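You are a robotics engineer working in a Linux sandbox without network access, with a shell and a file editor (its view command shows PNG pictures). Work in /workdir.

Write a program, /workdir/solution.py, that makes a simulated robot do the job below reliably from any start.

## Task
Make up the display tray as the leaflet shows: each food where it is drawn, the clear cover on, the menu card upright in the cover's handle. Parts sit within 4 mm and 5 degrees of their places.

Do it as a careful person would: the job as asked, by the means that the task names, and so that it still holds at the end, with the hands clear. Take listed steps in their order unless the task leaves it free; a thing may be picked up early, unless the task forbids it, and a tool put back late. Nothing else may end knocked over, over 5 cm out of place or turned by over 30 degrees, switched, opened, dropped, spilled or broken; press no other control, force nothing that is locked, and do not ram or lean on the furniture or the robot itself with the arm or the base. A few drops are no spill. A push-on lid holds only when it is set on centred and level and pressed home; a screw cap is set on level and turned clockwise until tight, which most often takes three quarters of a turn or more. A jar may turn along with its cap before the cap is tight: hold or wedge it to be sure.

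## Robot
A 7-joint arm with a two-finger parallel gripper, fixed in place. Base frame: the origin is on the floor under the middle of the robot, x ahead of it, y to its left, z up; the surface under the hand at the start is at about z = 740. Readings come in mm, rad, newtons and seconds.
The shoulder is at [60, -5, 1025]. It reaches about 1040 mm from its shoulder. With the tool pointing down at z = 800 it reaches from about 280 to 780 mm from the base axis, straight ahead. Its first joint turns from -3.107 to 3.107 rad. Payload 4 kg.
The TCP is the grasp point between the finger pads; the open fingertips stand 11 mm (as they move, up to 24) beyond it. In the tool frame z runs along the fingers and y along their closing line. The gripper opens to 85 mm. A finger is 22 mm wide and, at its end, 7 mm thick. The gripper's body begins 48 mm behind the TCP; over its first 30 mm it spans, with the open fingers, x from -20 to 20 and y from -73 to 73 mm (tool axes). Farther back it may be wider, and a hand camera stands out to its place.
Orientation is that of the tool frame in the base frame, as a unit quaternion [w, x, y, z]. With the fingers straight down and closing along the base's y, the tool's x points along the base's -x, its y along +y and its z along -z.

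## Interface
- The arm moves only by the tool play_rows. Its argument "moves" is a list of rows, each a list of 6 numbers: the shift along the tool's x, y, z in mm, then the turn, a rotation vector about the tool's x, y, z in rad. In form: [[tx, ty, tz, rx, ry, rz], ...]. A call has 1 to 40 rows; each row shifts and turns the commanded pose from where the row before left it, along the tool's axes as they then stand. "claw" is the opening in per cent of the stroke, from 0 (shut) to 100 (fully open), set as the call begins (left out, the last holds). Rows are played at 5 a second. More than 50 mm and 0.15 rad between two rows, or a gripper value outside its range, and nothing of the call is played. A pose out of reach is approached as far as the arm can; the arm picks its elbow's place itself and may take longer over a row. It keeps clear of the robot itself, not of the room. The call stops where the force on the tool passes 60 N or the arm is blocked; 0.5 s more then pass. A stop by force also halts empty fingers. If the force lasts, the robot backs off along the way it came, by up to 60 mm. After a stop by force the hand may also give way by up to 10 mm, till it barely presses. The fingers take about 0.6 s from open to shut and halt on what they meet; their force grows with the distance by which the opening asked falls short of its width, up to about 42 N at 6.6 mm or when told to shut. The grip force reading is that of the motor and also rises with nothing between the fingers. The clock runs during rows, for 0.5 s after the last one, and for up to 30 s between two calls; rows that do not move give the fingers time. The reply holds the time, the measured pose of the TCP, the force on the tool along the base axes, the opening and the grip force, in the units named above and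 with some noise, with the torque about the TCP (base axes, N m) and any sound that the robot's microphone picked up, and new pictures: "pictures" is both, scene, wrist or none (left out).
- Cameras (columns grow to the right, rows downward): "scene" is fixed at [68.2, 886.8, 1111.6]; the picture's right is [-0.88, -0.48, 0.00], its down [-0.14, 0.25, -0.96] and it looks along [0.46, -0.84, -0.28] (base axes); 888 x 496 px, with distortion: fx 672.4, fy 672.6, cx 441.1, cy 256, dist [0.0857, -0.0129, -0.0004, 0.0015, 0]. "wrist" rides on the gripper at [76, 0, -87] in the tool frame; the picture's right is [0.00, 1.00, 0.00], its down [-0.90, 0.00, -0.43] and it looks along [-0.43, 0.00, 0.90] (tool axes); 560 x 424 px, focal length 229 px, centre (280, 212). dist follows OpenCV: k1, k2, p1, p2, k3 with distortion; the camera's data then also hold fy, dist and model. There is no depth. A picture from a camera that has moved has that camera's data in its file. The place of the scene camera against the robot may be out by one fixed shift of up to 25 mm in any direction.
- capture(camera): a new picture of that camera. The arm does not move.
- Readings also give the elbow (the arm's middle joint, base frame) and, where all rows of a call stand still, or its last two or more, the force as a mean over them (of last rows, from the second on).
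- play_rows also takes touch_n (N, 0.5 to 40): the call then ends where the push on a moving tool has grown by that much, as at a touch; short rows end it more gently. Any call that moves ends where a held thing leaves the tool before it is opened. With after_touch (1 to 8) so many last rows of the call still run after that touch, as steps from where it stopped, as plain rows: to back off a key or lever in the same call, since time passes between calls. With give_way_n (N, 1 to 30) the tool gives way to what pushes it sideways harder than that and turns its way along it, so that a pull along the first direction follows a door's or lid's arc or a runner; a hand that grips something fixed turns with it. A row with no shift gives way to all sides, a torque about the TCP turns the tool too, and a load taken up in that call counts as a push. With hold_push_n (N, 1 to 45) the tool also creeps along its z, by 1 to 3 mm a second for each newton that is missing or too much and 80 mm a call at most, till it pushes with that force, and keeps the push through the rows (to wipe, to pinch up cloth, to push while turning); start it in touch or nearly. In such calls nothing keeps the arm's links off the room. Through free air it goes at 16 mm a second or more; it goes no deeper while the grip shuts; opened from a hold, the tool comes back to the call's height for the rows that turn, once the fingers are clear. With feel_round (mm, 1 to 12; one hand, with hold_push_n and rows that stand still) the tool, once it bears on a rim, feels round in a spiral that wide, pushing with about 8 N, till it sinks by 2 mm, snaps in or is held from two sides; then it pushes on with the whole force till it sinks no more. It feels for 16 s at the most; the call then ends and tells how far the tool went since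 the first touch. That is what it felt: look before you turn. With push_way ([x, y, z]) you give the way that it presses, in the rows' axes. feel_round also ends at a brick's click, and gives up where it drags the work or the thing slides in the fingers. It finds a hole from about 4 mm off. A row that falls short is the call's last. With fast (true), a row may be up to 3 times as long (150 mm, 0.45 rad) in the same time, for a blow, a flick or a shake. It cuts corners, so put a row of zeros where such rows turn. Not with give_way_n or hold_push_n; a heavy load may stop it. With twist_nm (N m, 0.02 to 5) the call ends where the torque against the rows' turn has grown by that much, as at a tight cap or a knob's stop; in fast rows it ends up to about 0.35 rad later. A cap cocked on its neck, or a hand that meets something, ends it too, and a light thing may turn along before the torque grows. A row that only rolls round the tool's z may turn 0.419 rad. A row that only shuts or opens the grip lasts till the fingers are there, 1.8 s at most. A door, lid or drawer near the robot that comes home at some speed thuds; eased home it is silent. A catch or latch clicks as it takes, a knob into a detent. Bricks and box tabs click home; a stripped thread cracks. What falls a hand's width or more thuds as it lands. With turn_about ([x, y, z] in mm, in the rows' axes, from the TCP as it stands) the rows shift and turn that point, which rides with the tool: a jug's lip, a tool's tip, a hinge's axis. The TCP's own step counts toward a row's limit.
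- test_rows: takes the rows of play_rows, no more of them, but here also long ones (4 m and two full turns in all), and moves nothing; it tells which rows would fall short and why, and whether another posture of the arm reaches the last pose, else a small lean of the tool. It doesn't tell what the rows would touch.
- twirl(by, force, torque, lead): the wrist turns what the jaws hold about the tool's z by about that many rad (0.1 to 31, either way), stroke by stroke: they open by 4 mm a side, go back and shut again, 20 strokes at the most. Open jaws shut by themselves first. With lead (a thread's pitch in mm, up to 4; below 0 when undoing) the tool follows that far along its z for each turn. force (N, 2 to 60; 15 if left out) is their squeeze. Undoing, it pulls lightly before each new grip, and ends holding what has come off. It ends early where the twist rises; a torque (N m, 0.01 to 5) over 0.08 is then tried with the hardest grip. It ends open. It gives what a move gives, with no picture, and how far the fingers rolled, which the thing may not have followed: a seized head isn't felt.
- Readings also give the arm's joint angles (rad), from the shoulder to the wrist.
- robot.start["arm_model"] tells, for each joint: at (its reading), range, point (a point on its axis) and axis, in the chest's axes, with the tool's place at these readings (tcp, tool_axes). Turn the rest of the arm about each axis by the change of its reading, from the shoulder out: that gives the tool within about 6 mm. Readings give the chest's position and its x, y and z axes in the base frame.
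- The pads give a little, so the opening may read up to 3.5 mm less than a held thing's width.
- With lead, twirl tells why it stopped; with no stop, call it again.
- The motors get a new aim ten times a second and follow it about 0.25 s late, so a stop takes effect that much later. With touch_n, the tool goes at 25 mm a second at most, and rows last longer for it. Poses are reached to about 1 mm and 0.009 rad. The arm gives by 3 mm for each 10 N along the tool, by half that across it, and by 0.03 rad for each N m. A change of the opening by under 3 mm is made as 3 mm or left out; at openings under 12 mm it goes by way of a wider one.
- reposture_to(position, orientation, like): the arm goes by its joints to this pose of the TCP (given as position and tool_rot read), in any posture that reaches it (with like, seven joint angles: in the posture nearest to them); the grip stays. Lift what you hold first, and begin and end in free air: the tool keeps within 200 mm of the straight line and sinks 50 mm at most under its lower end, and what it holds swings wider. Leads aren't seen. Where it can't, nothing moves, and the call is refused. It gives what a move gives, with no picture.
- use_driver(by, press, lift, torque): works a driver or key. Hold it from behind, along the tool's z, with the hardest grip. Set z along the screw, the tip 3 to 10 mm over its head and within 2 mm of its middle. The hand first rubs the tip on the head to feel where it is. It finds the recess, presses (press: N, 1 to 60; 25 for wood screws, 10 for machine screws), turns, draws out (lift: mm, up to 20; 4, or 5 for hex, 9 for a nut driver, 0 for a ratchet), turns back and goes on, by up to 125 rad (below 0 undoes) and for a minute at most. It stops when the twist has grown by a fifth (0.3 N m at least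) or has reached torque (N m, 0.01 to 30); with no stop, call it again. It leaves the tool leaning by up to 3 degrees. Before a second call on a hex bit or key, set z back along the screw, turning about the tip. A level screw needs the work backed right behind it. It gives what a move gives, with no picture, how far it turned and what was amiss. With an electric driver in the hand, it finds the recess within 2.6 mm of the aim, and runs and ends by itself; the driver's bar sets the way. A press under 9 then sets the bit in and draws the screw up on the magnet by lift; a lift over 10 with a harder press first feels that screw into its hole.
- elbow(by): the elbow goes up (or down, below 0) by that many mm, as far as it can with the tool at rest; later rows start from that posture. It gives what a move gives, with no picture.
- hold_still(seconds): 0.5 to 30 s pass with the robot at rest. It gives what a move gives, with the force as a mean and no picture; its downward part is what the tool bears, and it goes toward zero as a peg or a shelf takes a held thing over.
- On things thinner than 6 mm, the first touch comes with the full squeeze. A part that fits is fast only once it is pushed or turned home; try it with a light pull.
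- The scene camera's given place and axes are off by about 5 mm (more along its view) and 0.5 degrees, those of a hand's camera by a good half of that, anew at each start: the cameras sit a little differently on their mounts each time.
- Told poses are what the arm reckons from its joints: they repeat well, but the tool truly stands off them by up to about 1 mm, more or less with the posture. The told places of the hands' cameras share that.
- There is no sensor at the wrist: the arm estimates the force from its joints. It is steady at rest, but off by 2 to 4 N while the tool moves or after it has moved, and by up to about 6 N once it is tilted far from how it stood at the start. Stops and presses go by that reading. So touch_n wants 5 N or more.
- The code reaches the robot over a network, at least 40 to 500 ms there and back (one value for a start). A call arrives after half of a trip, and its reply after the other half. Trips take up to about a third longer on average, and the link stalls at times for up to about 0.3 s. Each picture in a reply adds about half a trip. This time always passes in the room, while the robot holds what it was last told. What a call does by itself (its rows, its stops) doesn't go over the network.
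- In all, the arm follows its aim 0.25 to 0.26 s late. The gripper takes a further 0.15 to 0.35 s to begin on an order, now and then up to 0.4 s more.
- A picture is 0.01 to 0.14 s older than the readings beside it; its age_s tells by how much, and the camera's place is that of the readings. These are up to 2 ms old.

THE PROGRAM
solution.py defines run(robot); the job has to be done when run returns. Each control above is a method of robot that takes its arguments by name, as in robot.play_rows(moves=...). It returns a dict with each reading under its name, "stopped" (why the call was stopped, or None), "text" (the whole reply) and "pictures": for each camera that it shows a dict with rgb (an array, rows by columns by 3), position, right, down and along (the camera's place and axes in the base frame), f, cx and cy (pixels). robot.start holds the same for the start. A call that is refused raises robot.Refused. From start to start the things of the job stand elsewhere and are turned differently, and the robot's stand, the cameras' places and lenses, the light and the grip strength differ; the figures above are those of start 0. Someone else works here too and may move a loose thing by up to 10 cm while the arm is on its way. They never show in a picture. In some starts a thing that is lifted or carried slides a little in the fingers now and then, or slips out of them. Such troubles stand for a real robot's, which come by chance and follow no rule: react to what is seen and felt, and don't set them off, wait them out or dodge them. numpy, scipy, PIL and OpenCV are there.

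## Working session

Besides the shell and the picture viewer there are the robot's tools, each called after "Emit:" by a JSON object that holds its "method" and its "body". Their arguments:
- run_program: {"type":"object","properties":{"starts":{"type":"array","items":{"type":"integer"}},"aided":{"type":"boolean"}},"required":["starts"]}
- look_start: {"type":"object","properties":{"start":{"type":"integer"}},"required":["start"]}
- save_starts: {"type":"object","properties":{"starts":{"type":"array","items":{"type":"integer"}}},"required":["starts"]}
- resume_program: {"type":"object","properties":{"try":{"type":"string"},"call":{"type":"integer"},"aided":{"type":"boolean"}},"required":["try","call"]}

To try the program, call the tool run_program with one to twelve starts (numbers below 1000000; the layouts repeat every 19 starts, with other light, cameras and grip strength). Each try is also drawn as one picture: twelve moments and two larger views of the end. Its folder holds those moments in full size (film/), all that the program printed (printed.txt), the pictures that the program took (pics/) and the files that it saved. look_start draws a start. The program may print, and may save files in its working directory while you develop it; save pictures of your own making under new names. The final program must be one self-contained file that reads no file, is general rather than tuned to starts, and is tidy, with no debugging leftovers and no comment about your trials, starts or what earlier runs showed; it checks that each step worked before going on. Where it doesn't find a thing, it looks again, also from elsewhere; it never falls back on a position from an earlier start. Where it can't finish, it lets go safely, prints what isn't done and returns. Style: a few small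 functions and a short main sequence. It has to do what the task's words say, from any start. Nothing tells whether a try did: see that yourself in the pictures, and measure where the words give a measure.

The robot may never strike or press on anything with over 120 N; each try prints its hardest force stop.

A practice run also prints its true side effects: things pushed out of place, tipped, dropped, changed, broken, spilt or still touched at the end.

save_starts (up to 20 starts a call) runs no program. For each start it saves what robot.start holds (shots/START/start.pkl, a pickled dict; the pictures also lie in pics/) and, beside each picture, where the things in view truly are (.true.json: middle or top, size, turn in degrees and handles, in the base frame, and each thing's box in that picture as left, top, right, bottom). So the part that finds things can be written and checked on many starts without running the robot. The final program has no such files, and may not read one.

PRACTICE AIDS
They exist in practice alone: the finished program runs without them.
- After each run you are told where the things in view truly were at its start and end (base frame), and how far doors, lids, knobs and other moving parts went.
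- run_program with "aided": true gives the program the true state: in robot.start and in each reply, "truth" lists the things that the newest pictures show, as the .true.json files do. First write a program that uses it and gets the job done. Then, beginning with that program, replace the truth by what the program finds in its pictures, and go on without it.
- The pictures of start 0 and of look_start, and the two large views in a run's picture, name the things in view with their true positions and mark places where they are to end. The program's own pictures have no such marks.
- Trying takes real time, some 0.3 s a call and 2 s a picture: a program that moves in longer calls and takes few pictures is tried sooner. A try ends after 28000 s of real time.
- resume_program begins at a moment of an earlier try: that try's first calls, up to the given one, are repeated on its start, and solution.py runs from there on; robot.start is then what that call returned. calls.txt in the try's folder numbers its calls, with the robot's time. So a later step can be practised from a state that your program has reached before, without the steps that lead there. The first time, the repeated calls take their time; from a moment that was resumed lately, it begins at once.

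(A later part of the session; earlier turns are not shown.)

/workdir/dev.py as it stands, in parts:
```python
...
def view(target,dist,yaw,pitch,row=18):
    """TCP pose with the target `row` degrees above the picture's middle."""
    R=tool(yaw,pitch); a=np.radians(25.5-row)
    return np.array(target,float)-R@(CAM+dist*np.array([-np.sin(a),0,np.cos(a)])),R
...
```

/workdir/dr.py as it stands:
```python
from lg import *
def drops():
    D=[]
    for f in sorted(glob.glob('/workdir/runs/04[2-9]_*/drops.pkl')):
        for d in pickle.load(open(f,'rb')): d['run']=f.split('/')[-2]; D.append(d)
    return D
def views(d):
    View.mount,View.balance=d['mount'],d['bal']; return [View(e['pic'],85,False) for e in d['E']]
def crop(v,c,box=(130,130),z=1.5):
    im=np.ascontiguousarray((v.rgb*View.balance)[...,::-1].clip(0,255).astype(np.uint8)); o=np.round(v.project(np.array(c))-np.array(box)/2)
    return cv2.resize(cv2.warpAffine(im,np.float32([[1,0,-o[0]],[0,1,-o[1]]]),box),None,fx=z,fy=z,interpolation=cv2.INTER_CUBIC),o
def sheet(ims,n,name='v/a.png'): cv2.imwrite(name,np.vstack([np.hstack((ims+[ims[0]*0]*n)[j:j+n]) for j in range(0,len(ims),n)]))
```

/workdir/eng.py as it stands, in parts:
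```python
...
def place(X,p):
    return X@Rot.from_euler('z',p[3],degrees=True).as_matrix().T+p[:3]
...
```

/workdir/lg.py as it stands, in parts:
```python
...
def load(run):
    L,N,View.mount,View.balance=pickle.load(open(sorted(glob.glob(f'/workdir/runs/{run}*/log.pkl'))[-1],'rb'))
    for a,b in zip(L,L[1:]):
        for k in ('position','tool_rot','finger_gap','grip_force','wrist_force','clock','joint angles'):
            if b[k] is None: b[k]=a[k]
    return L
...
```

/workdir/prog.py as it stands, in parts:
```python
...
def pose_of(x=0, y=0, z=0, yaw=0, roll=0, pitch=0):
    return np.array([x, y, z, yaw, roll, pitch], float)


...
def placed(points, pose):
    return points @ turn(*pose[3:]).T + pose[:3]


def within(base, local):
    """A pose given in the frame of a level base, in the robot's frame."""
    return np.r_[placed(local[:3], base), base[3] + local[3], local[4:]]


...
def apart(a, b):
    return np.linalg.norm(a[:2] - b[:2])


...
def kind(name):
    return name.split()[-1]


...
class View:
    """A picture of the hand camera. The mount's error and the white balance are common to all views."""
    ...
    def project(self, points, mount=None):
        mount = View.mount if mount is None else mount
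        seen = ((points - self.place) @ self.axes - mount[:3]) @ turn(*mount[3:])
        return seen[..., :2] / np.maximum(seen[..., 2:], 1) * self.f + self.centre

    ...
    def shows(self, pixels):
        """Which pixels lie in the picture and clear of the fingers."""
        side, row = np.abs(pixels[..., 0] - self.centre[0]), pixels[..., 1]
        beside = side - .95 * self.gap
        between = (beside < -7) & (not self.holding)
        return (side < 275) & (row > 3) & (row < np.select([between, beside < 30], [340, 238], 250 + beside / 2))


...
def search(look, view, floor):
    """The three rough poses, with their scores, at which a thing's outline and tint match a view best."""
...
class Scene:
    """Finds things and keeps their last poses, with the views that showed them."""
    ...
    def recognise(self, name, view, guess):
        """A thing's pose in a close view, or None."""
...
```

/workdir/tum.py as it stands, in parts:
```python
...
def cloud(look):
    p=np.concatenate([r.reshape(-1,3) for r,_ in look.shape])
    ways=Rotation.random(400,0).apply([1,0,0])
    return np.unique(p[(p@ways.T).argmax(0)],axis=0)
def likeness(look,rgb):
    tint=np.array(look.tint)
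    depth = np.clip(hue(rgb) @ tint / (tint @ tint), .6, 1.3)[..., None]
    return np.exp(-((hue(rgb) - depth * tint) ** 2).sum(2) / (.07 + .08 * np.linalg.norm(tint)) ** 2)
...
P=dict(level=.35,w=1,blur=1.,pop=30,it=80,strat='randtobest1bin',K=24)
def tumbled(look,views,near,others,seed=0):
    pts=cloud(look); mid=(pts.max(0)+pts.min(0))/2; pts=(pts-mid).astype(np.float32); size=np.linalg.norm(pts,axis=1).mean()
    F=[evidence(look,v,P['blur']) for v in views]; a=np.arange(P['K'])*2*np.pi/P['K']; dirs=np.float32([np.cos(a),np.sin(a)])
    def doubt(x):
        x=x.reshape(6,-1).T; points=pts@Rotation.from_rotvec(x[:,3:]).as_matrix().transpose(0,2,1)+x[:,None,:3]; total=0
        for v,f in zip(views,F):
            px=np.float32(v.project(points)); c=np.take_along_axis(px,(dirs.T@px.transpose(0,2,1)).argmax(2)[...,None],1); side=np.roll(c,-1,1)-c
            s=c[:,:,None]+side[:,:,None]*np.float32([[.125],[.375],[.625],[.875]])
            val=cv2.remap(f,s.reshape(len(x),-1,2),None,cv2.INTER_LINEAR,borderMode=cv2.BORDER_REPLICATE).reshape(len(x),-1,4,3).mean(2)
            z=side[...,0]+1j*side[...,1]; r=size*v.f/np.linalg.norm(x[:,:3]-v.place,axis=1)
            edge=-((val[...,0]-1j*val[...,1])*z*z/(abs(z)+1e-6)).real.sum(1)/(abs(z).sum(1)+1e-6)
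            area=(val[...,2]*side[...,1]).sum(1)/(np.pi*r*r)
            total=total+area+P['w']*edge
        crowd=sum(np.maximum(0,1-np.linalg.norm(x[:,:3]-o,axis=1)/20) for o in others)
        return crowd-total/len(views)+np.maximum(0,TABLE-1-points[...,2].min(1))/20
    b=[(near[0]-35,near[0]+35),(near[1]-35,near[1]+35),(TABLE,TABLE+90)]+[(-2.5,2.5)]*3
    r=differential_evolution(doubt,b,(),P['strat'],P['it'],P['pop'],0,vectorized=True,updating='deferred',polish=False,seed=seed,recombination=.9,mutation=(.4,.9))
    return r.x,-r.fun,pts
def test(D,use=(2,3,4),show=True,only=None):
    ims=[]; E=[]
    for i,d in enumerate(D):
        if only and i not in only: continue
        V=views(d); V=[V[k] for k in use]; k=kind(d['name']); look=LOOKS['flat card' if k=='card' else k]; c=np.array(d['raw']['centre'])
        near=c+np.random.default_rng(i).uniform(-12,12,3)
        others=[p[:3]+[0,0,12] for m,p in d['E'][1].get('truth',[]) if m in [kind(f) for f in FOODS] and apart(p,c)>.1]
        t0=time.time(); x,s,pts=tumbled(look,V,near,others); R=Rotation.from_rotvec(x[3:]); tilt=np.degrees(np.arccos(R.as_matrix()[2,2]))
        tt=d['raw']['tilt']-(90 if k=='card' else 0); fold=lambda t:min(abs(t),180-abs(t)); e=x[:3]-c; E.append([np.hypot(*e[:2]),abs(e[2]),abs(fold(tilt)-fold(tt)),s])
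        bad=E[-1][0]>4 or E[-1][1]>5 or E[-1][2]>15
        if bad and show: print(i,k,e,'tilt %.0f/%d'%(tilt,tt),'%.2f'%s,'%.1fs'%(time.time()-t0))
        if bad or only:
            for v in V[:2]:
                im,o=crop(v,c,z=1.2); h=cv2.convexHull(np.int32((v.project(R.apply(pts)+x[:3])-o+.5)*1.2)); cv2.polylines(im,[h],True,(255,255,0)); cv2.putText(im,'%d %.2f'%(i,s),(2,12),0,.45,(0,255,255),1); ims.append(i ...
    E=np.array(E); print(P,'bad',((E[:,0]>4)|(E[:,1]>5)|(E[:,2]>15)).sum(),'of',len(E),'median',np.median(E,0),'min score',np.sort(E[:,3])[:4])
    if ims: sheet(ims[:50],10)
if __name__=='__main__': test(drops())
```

View /workdir/v/a.png

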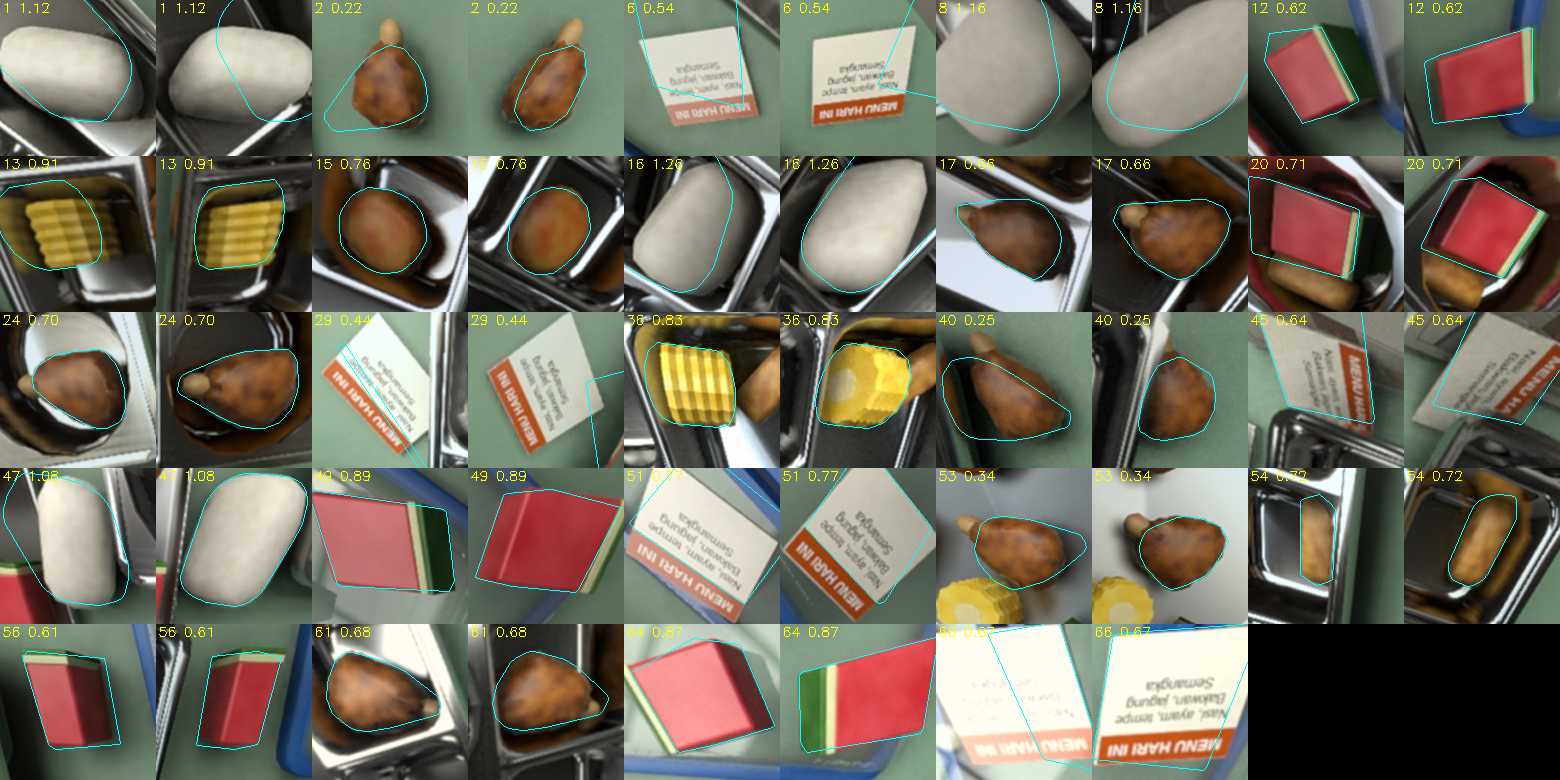

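```bash
cd /workdir && cat > t24.py <<'E'
from dr import *
import json
from PIL import Image
D=drops(); S=Scene(None)
for d in D:
    View.mount,View.balance=d['mount'],d['bal']
    F=sorted(glob.glob(f'runs/{d["run"]}/pics/*_wrist.json')); J=[json.load(open(f)) for f in F]
    k=[i for i,j in enumerate(J) if np.abs(np.array(j['position'])-d['E'][0]['pic']['position']).max()<.05]
    if not k: print(J[0].keys(),len(J)); break
    k=k[0]-2; pic=dict(J[k],rgb=np.array(Image.open(F[k][:-4]+'png').convert('RGB')))
    v=View(pic,85,False); p=S.recognise(d['name'],v,pose_of(*v.place[:2],LOOKS[kind(d['name'])].floor))
    d['before']=(pic,p)
    if p is None or apart(p,v.place)>40: print(d['run'],d['name'],p,v.place)
pickle.dump(D,open('drops.pkl','wb'))
E
python3 t24.py
```

```text
(no output)
```

```bash
cd /workdir && python3 - <<'E'
s=open('tum.py').read()
a=s.index('def likeness'); b=s.index('def tumbled')
s=s[:a]+'''from scipy.ndimage import gaussian_filter
def bins(rgb):
    return tuple(np.clip(np.moveaxis(np.dstack([hue(rgb)*P['hb']+24,np.log(rgb.sum(2)+24)*4-12]),2,0),0,47).astype(int))
def histogram(b,weights):
    h=np.zeros((48,48,48)); np.add.at(h,b,weights); return gaussian_filter(h,P['sig'])/h.sum()
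def palette(look,view,pose):
    mask=cv2.fillConvexPoly(np.zeros(view.rgb.shape[:2]),cv2.convexHull(np.int32(view.project(placed(cloud(look),pose)))),1)
    return histogram(bins(view.rgb*View.balance),cv2.erode(mask,None))
def evidence(own,view,blur,near):
    pixels=np.indices(view.rgb.shape[:2])[::-1].transpose(1,2,0); rgb=view.rgb*View.balance; b=bins(rgb)
    r=np.linalg.norm(pixels-view.project(near),axis=2)
    other=histogram(b,view.shows(pixels)*(r<P['r1'])*(r>P['r0']))
    like=(own/(own+P['odds']*other+1e-5))[b]
    layers = cv2.GaussianBlur(np.dstack([rgb, 100 * like]), (0, 0), 1)
    slope = np.gradient(layers, axis=1) + 1j * np.gradient(layers, axis=0)
    edge = (slope ** 2).sum(2) / ((np.abs(slope) ** 2).sum(2) + P['sat'])
    field=np.dstack([edge.real,edge.imag,like-P['level']])*view.shows(pixels)[...,None]
    field=cv2.GaussianBlur(field.astype(np.float32),(0,0),blur); view.like=like; field[...,2]=field[...,2].cumsum(1)
    return field
P=dict(level=.5,w=1,blur=1.,pop=30,it=80,strat='randtobest1bin',K=24,hb=14,sig=(1,1,1.5),odds=1,r0=0,r1=1000,sat=150)
'''+s[b:]
s=s.replace("def tumbled(look,views,near,others,seed=0):","def tumbled(look,own,views,near,others,seed=0):").replace("evidence(look,v,P['blur'])","evidence(own,v,P['blur'],near)")
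s=s.replace("tumbled(look,V,near,others)","tumbled(look,palette(look,View(d['before'][0],85,False),d['before'][1]),V,near,others)")
s=s.replace("if only and i not in only: continue","if only and i not in only or d['name']=='card': continue")
s=s.replace("for v in V[:2]:\n","for v in V[:2]:\n                if v is V[1]: v.rgb=np.dstack([v.like*255]*3)\n").replace("test(drops())","test(pickle.load(open('drops.pkl','rb')))")
open('tum.py','w').write(s)
E
time python3 tum.py
```

```text
7 fritter [0.48 1.36 3.19] tilt 16/0 1.00 0.8s
9 chicken [ 34.95 -19.67  -1.03] tilt 35/60 0.90 0.8s
11 tempeh [-28.52  10.5   16.02] tilt 22/0 0.60 0.8s
15 fritter [ 2.41 -1.31  3.  ] tilt 24/180 0.84 0.8s
17 chicken [ 4.2  -0.07  0.74] tilt 15/0 0.78 0.7s
20 melon [6.13 3.23 7.86] tilt 13/180 0.50 0.6s
32 chicken [ 3.19 -2.32  9.38] tilt 142/180 0.70 0.9s
43 melon [ 1.14  0.85 -7.51] tilt 72/63 0.54 0.7s
46 fritter [-0.42  2.42  5.48] tilt 13/10 0.92 1.0s
48 chicken [-11.19  -8.3    1.47] tilt 85/175 0.57 0.9s
53 chicken [-8.88 -9.93 -0.15] tilt 41/0 0.74 0.9s
54 tempeh [-2.22  4.07  0.58] tilt 24/0 0.71 0.9s
56 melon [0.43 0.26 4.16] tilt 39/90 0.43 0.7s
61 chicken [ 2.24 -1.41  2.58] tilt 23/0 0.77 0.9s
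{'level': 0.5, 'w': 1, 'blur': 1.0, 'pop': 30, 'it': 80, 'strat': 'randtobest1bin', 'K': 24, 'hb': 14, 'sig': (1, 1, 1.5), 'odds': 1, 'r0': 0, 'r1': 1000, 'sat': 150} bad 14 of 58 median [1.42 1.09 4.86 0.78] min score [0.43 0.48 0.5  0.54]
real	0m50.472s
user	0m51.375s
sys	0m2.099s
```

View /workdir/v/a.png

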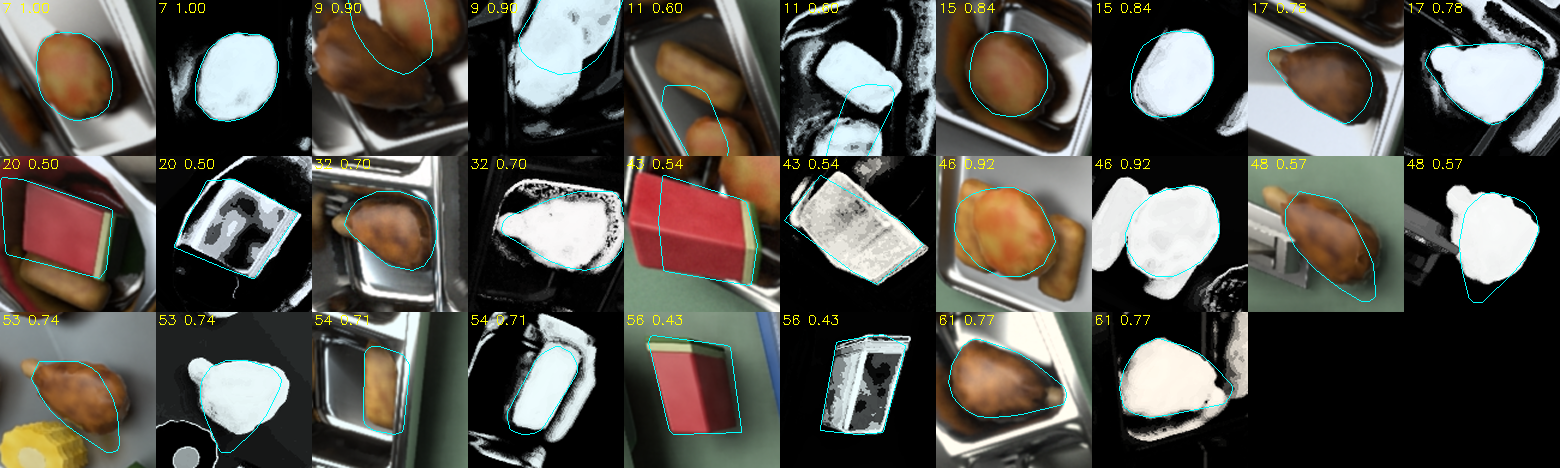

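```bash
cd /workdir && python3 - <<'E'
s=open('tum.py').read()
s=s.replace("""    r=differential_evolution(doubt,b,(),P['strat'],P['it'],P['pop'],0,vectorized=True,updating='deferred',polish=False,seed=seed,recombination=.9,mutation=(.4,.9))
""","""    r=min((differential_evolution(doubt,b,(),P['strat'],P['it'],P['pop'],0,vectorized=True,updating='deferred',polish=False,seed=seed,recombination=.9,mutation=(.4,.9)) for seed in range(P['n'])),key=lambda r:r.fun)
""").replace("sat=150)","sat=150,n=4,lev=0)").replace("return crowd-total","return P['lev']*np.sqrt(1.001-Rotation.from_rotvec(x[:,3:]).as_matrix()[:,2,2]**2)+crowd-total")
s=s.replace("print(P,'bad'","print(np.flatnonzero((E[:,0]>4)|(E[:,1]>5)|(E[:,2]>15)),'bad'")
open('tum.py','w').write(s)
E
cat > t25.py <<'E'
import os; os.environ['OMP_NUM_THREADS']=os.environ['OPENBLAS_NUM_THREADS']='1'
from tum import *
import sys
D=pickle.load(open('drops.pkl','rb')); P.update(pop=20,it=70); base=dict(P)
for a in sys.argv[1:]:
    o=eval('dict(%s)'%a); use=o.pop('use',(2,3,4)); P.update(base); P.update(o); print(a,end=' '); test(D,use,show=False); sys.stdout.flush()
E
(timeout 560 python3 t25.py "" "w=2" "hb=9" "w=2,hb=9,sat=400" "w=2,hb=9,lev=.08" > a.out 2>&1 &) ; timeout 560 python3 t25.py "w=2,hb=9,use=(1,2,3,4,5)" "w=3,hb=9,blur=.7" "w=2,hb=9,use=(2,3,4,5)" "w=2,hb=9,level=.35" > b.out 2>&1; sleep 5; cat a.out b.out
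```

```text
 [ 6  8 11 15 18 28 33 47 53] bad 9 of 58 median [1.33 1.24 4.79 0.81] min score [0.49 0.51 0.53 0.54]
w=2 [ 6  8 13 15 47 53] bad 6 of 58 median [1.32 1.28 4.62 1.22] min score [0.94 0.94 0.97 0.99]
hb=9 [ 6  8 15 33 42 47 53] bad 7 of 58 median [1.26 1.15 4.78 0.79] min score [0.58 0.6  0.61 0.61]
w=2,hb=9,sat=400 [ 6  8 15 33 40 47 53 56] bad 8 of 58 median [1.36 1.19 4.84 1.03] min score [0.8  0.8  0.82 0.83]
w=2,hb=9,use=(1,2,3,4,5) [ 8 13 28 42 48 53] bad 6 of 58 median [1.26 0.75 3.48 1.4 ] min score [0.91 1.09 1.19 1.2 ]
w=3,hb=9,blur=.7 [ 6  8 18 53] bad 4 of 58 median [1.29 1.01 3.52 1.7 ] min score [1.17 1.36 1.38 1.41]
w=2,hb=9,use=(2,3,4,5) [ 8 13 28 53] bad 4 of 58 median [1.2  0.86 3.6  1.31] min score [0.9  1.07 1.12 1.13]
w=2,hb=9,level=.35 [ 6  8 15 28 47 53] bad 6 of 58 median [1.28 1.19 4.5  1.38] min score [1.11 1.11 1.11 1.11]
```

```bash
cd /workdir && cat > t26.py <<'E'
import os; os.environ['OMP_NUM_THREADS']=os.environ['OPENBLAS_NUM_THREADS']='1'
from tum import *
import sys
D=pickle.load(open('drops.pkl','rb')); P.update(pop=20,it=70,w=2.5,hb=9,blur=.8,n=3)
for i,d in list(enumerate(D))[int(sys.argv[1])::2]:
    k=kind(d['name'])
    if k=='card': continue
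    V=views(d); look=LOOKS[k]; c=np.array(d['raw']['centre']); own=palette(look,View(d['before'][0],85,False),d['before'][1])
    known=[p for p in d['poses'].items() if p[0] in FOODS]; others=[p[:3]+[0,0,12] for _,p in known]; out=[]
    for s,r in search(look,V[0],750):
        if any(apart(r,o)<20 for o in others): continue
        T=min(d['E'][0]['truth'],key=lambda t:apart(t[1],r)); lab='OK' if apart(r,c)<30 else T[0][:4] if apart(T[1],r)<30 else '-'
        x,sc,_=tumbled(look,own,V[2:],r[:3]+[0,0,12],others); out.append('%s %.1f/%.1f%s'%(lab,s,sc,'*' if np.linalg.norm(x[:3]-c)<8 else ''))
    print(i,k[:4],'%.0f'%apart(c,d['drop']),' | '.join(out))
E
(timeout 560 python3 t26.py 0 > a.out 2>&1 &) ; timeout 560 python3 t26.py 1 > b.out 2>&1; sleep 30; cat a.out b.out | sort -k2,2 -s
```

```text
2 chic 100 OK 0.7/1.4* | temp 0.6/0.5 | temp 0.5/0.7
24 chic 103 - 0.7/0.9 | OK 0.6/1.5* | - 0.6/0.8
32 chic 52 OK 0.7/1.4* | - 0.6/1.4* | OK 0.5/1.4*
40 chic 51 OK 0.8/1.4* | - 0.5/0.2
48 chic 113 OK 1.0/1.4* | - 0.5/1.5* | - 0.4/0.5
9 chic 8 OK 0.7/1.0* | - 0.5/1.0*
17 chic 34 OK 1.0/1.4* | OK 0.7/1.4* | - 0.5/0.6
53 chic 58 OK 1.0/1.5* | corn 0.6/0.8 | OK 0.5/1.5*
61 chic 55 OK 1.2/1.4* | OK 0.9/1.4* | OK 0.7/1.4*
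28 corn 24 OK 1.3/1.9* | temp 0.4/0.7 | - 0.3/0.4
36 corn 39 OK 0.9/1.6* | OK 0.8/1.6* | OK 0.6/1.6*
44 corn 51 OK 1.5/1.8* | OK 0.3/1.8* | OK 0.3/1.8*
50 corn 22 OK 0.9/1.5* | OK 0.4/1.5* | OK 0.3/1.5*
5 corn 118 - 0.3/0.2
13 corn 67 OK 0.9/1.4* | OK 0.9/1.4* | OK 0.7/1.4*
21 corn 5 OK 1.2/1.6* | OK 0.7/1.6* | - 0.7/0.9
57 corn 64 OK 0.5/1.6* | - 0.4/0.7 | - 0.4/1.6*
65 corn 36 OK 1.0/2.0* | OK 0.4/2.0* | OK 0.4/2.0*
0 frit 28 OK 0.8/2.1* | OK 0.4/2.1* | OK 0.3/1.9*
30 frit 46 OK 0.9/1.9* | OK 0.5/2.1* | - 0.4/2.1*
38 frit 69 OK 0.6/1.6* | OK 0.5/1.6* | - 0.4/0.4
46 frit 55 chic 1.0/0.9 | OK 0.8/1.5* | OK 0.7/1.5*
52 frit 44 chic 1.1/1.4 | OK 0.9/1.9* | chic 0.7/1.4
7 frit 37 OK 1.0/1.9* | OK 0.4/1.9* | - 0.4/0.4
15 frit 69 OK 1.0/1.6* | OK 0.6/1.6* | OK 0.6/1.6*
23 frit 19 OK 0.9/2.0* | OK 0.4/2.0* | OK 0.4/2.0*
59 frit 46 OK 0.8/1.8* | - 0.4/0.3 | OK 0.4/1.8*
4 melo 34 OK 1.5/1.6* | OK 0.6/1.6* | OK 0.4/1.6*
12 melo 49 OK 1.4/1.5* | - 0.6/0.2 | OK 0.6/1.3
20 melo 56 OK 1.3/1.4* | OK 0.6/1.4*
56 melo 75 OK 1.0/1.5* | - 0.5/0.3 | OK 0.4/1.5*
64 melo 25 OK 1.4/1.6* | OK 0.5/1.6* | OK 0.5/1.6*
27 melo 65 OK 0.7/1.5* | - 0.6/0.5 | - 0.6/0.4
35 melo 20 OK 1.4/1.7* | OK 0.5/1.7* | OK 0.5/1.7*
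43 melo 34 OK 1.0/1.7* | OK 0.7/1.7*
49 melo 17 OK 1.4/1.6* | OK 0.6/1.6* | - 0.5/0.2
8 rice 36 OK 1.0/1.6* | - 1.0/0.5 | - 1.0/0.4
16 rice 39 OK 1.2/1.6* | - 1.1/0.7 | - 0.9/0.1
60 rice 46 - 0.9/0.3 | temp 0.8/0.5 | OK 0.8/1.8*
1 rice 110 OK 1.0/1.6* | - 1.0/0.6 | - 0.9/0.5
31 rice 30 OK 1.2/1.4* | - 0.9/0.4 | - 0.9/0.2
39 rice 60 OK 1.1/1.5* | OK 0.6/1.5* | OK 0.4/1.5*
47 rice 62 OK 1.3/1.7* | - 0.9/0.5 | - 0.9/0.6
10 temp 63 OK 1.3/1.6* | OK 0.6/1.6*
18 temp 71 OK 1.3/1.7* | OK 0.9/1.7* | - 0.8/1.0
26 temp 39 OK 1.4/1.8* | tray 0.9/0.6 | OK 0.6/1.8*
34 temp 78 frit 0.7/0.8 | - 0.6/0.6 | tray 0.5/0.9
42 temp 16 OK 1.1/1.8* | OK 0.8/1.8*
54 temp 43 OK 1.4/1.4* | tray 1.1/0.5 | tray 0.8/0.8
62 temp 94 - 0.5/0.6 | tray 0.4/0.4 | - 0.4/0.6
3 temp 17 OK 1.3/1.8* | temp 1.3/1.8 | OK 0.9/1.8
11 temp 54 OK 1.3/1.7* | - 0.8/0.5 | - 0.8/0.7
19 temp 128 OK 1.2/1.4* | - 0.7/1.0
25 temp 87 OK 1.5/1.9* | OK 0.8/1.9* | - 0.8/1.9*
33 temp 29 OK 1.4/1.8* | - 0.7/0.5 | OK 0.7/1.8*
41 temp 8 OK 1.2/1.9* | OK 0.8/1.9* | - 0.6/1.9*
55 temp 42 OK 1.0/1.3* | OK 0.8/1.3*
63 temp 40 temp 1.2/1.9 | - 0.9/1.8
```

```bash
cd /workdir && cat > t27.py <<'E'
import os; os.environ['OMP_NUM_THREADS']=os.environ['OPENBLAS_NUM_THREADS']='1'
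from tum import *
import json
from PIL import Image
D=pickle.load(open('drops.pkl','rb')); P.update(pop=20,it=70,w=2.5,hb=9,blur=.8,n=4); look=LOOKS['flat card']; ims=[]
for i,d in enumerate(D):
    if d['name']!='card': continue
    V=views(d); c=np.array(d['raw']['centre'])
    F=sorted(glob.glob(f'runs/{d["run"]}/pics/*_wrist.json'))[1:6]
    O=[View(dict(json.load(open(f)),rgb=np.array(Image.open(f[:-4]+'png').convert('RGB'))),85,False) for f in F]
    p=d['before'][1]; face=within(p,pose_of(z=33,pitch=90))+pose_of(yaw=90)
    v=min(O,key=lambda v:abs(v.project(p[:3])[0]-280)); out=[]
    for sig in ((1,1,1.5),(1,1,3)):
        P['sig']=sig; own=palette(look,v,face); x,s,pts=tumbled(look,own,V[2:],c+[8,-9,0],[]); R=Rotation.from_rotvec(x[3:])
        out.append('%s t%.0f %.2f'%(x[:3]-c,np.degrees(np.arccos(abs(R.as_matrix()[2,2]))),s))
    print(i,*out,[(round(s,1),round(apart(r,c))) for w in V[2:] for s,r in search(look,w,740)[:1]])
    im,o=crop(v,face[:3],z=1.2); cv2.polylines(im,[cv2.convexHull(np.int32((v.project(placed(cloud(look),face))-o+.5)*1.2))],True,(255,255,0)); ims.append(im)
    w=V[3]; w.rgb=np.dstack([w.like*255]*3); im,o=crop(w,c,z=1.2); cv2.polylines(im,[cv2.convexHull(np.int32((w.project(R.apply(pts)+x[:3])-o+.5)*1.2))],True,(255,255,0)); ims.append(im)
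sheet(ims,10)
E
python3 t27.py
```

```text
6 [ 1.1  15.03 42.51] t80 0.67 [-0.51  6.3  35.27] t73 0.71 [(1.4, 1), (1.4, 0), (0.9, 210), (1.4, 1)]
14 [ 0.26 -0.34 -0.  ] t1 1.43 [ 0.32 -0.36  0.  ] t1 1.47 [(1.1, 17), (1.2, 33), (1.0, 387), (1.3, 12)]
22 [ 0.33 -0.92 -0.13] t1 1.47 [ 0.4  -0.84 -0.04] t1 1.52 [(1.1, 15), (1.2, 33), (1.0, 348), (1.2, 20)]
29 [  2.97 -42.34  60.16] t71 0.84 [  2.82 -42.23  60.02] t71 0.86 [(1.0, 0), (1.3, 1), (1.2, 184), (1.3, 1)]
37 [ 0.64 -0.06  0.36] t1 1.46 [0.85 0.22 0.23] t1 1.52 [(1.4, 1), (1.4, 2), (1.0, 259), (1.3, 2)]
45 [-16.71 -34.37  23.8 ] t78 0.72 [-16.71 -31.4   20.4 ] t78 0.75 [(1.0, 76), (1.0, 73), (1.1, 74), (0.9, 62)]
51 [-0.08 -0.44  0.77] t1 1.58 [-0.08 -0.41  0.75] t1 1.59 [(1.2, 12), (1.2, 27), (1.0, 211), (1.2, 5)]
58 [1.38 1.47 0.19] t1 1.51 [1.39 1.45 0.17] t1 1.52 [(1.0, 378), (1.2, 28), (0.4, 100), (1.2, 20)]
66 [-23.57  19.94 -21.71] t59 0.99 [ 0.1  -0.2   1.03] t1 1.63 [(1.1, 43), (1.2, 34), (0.7, 103), (1.3, 33)]
```

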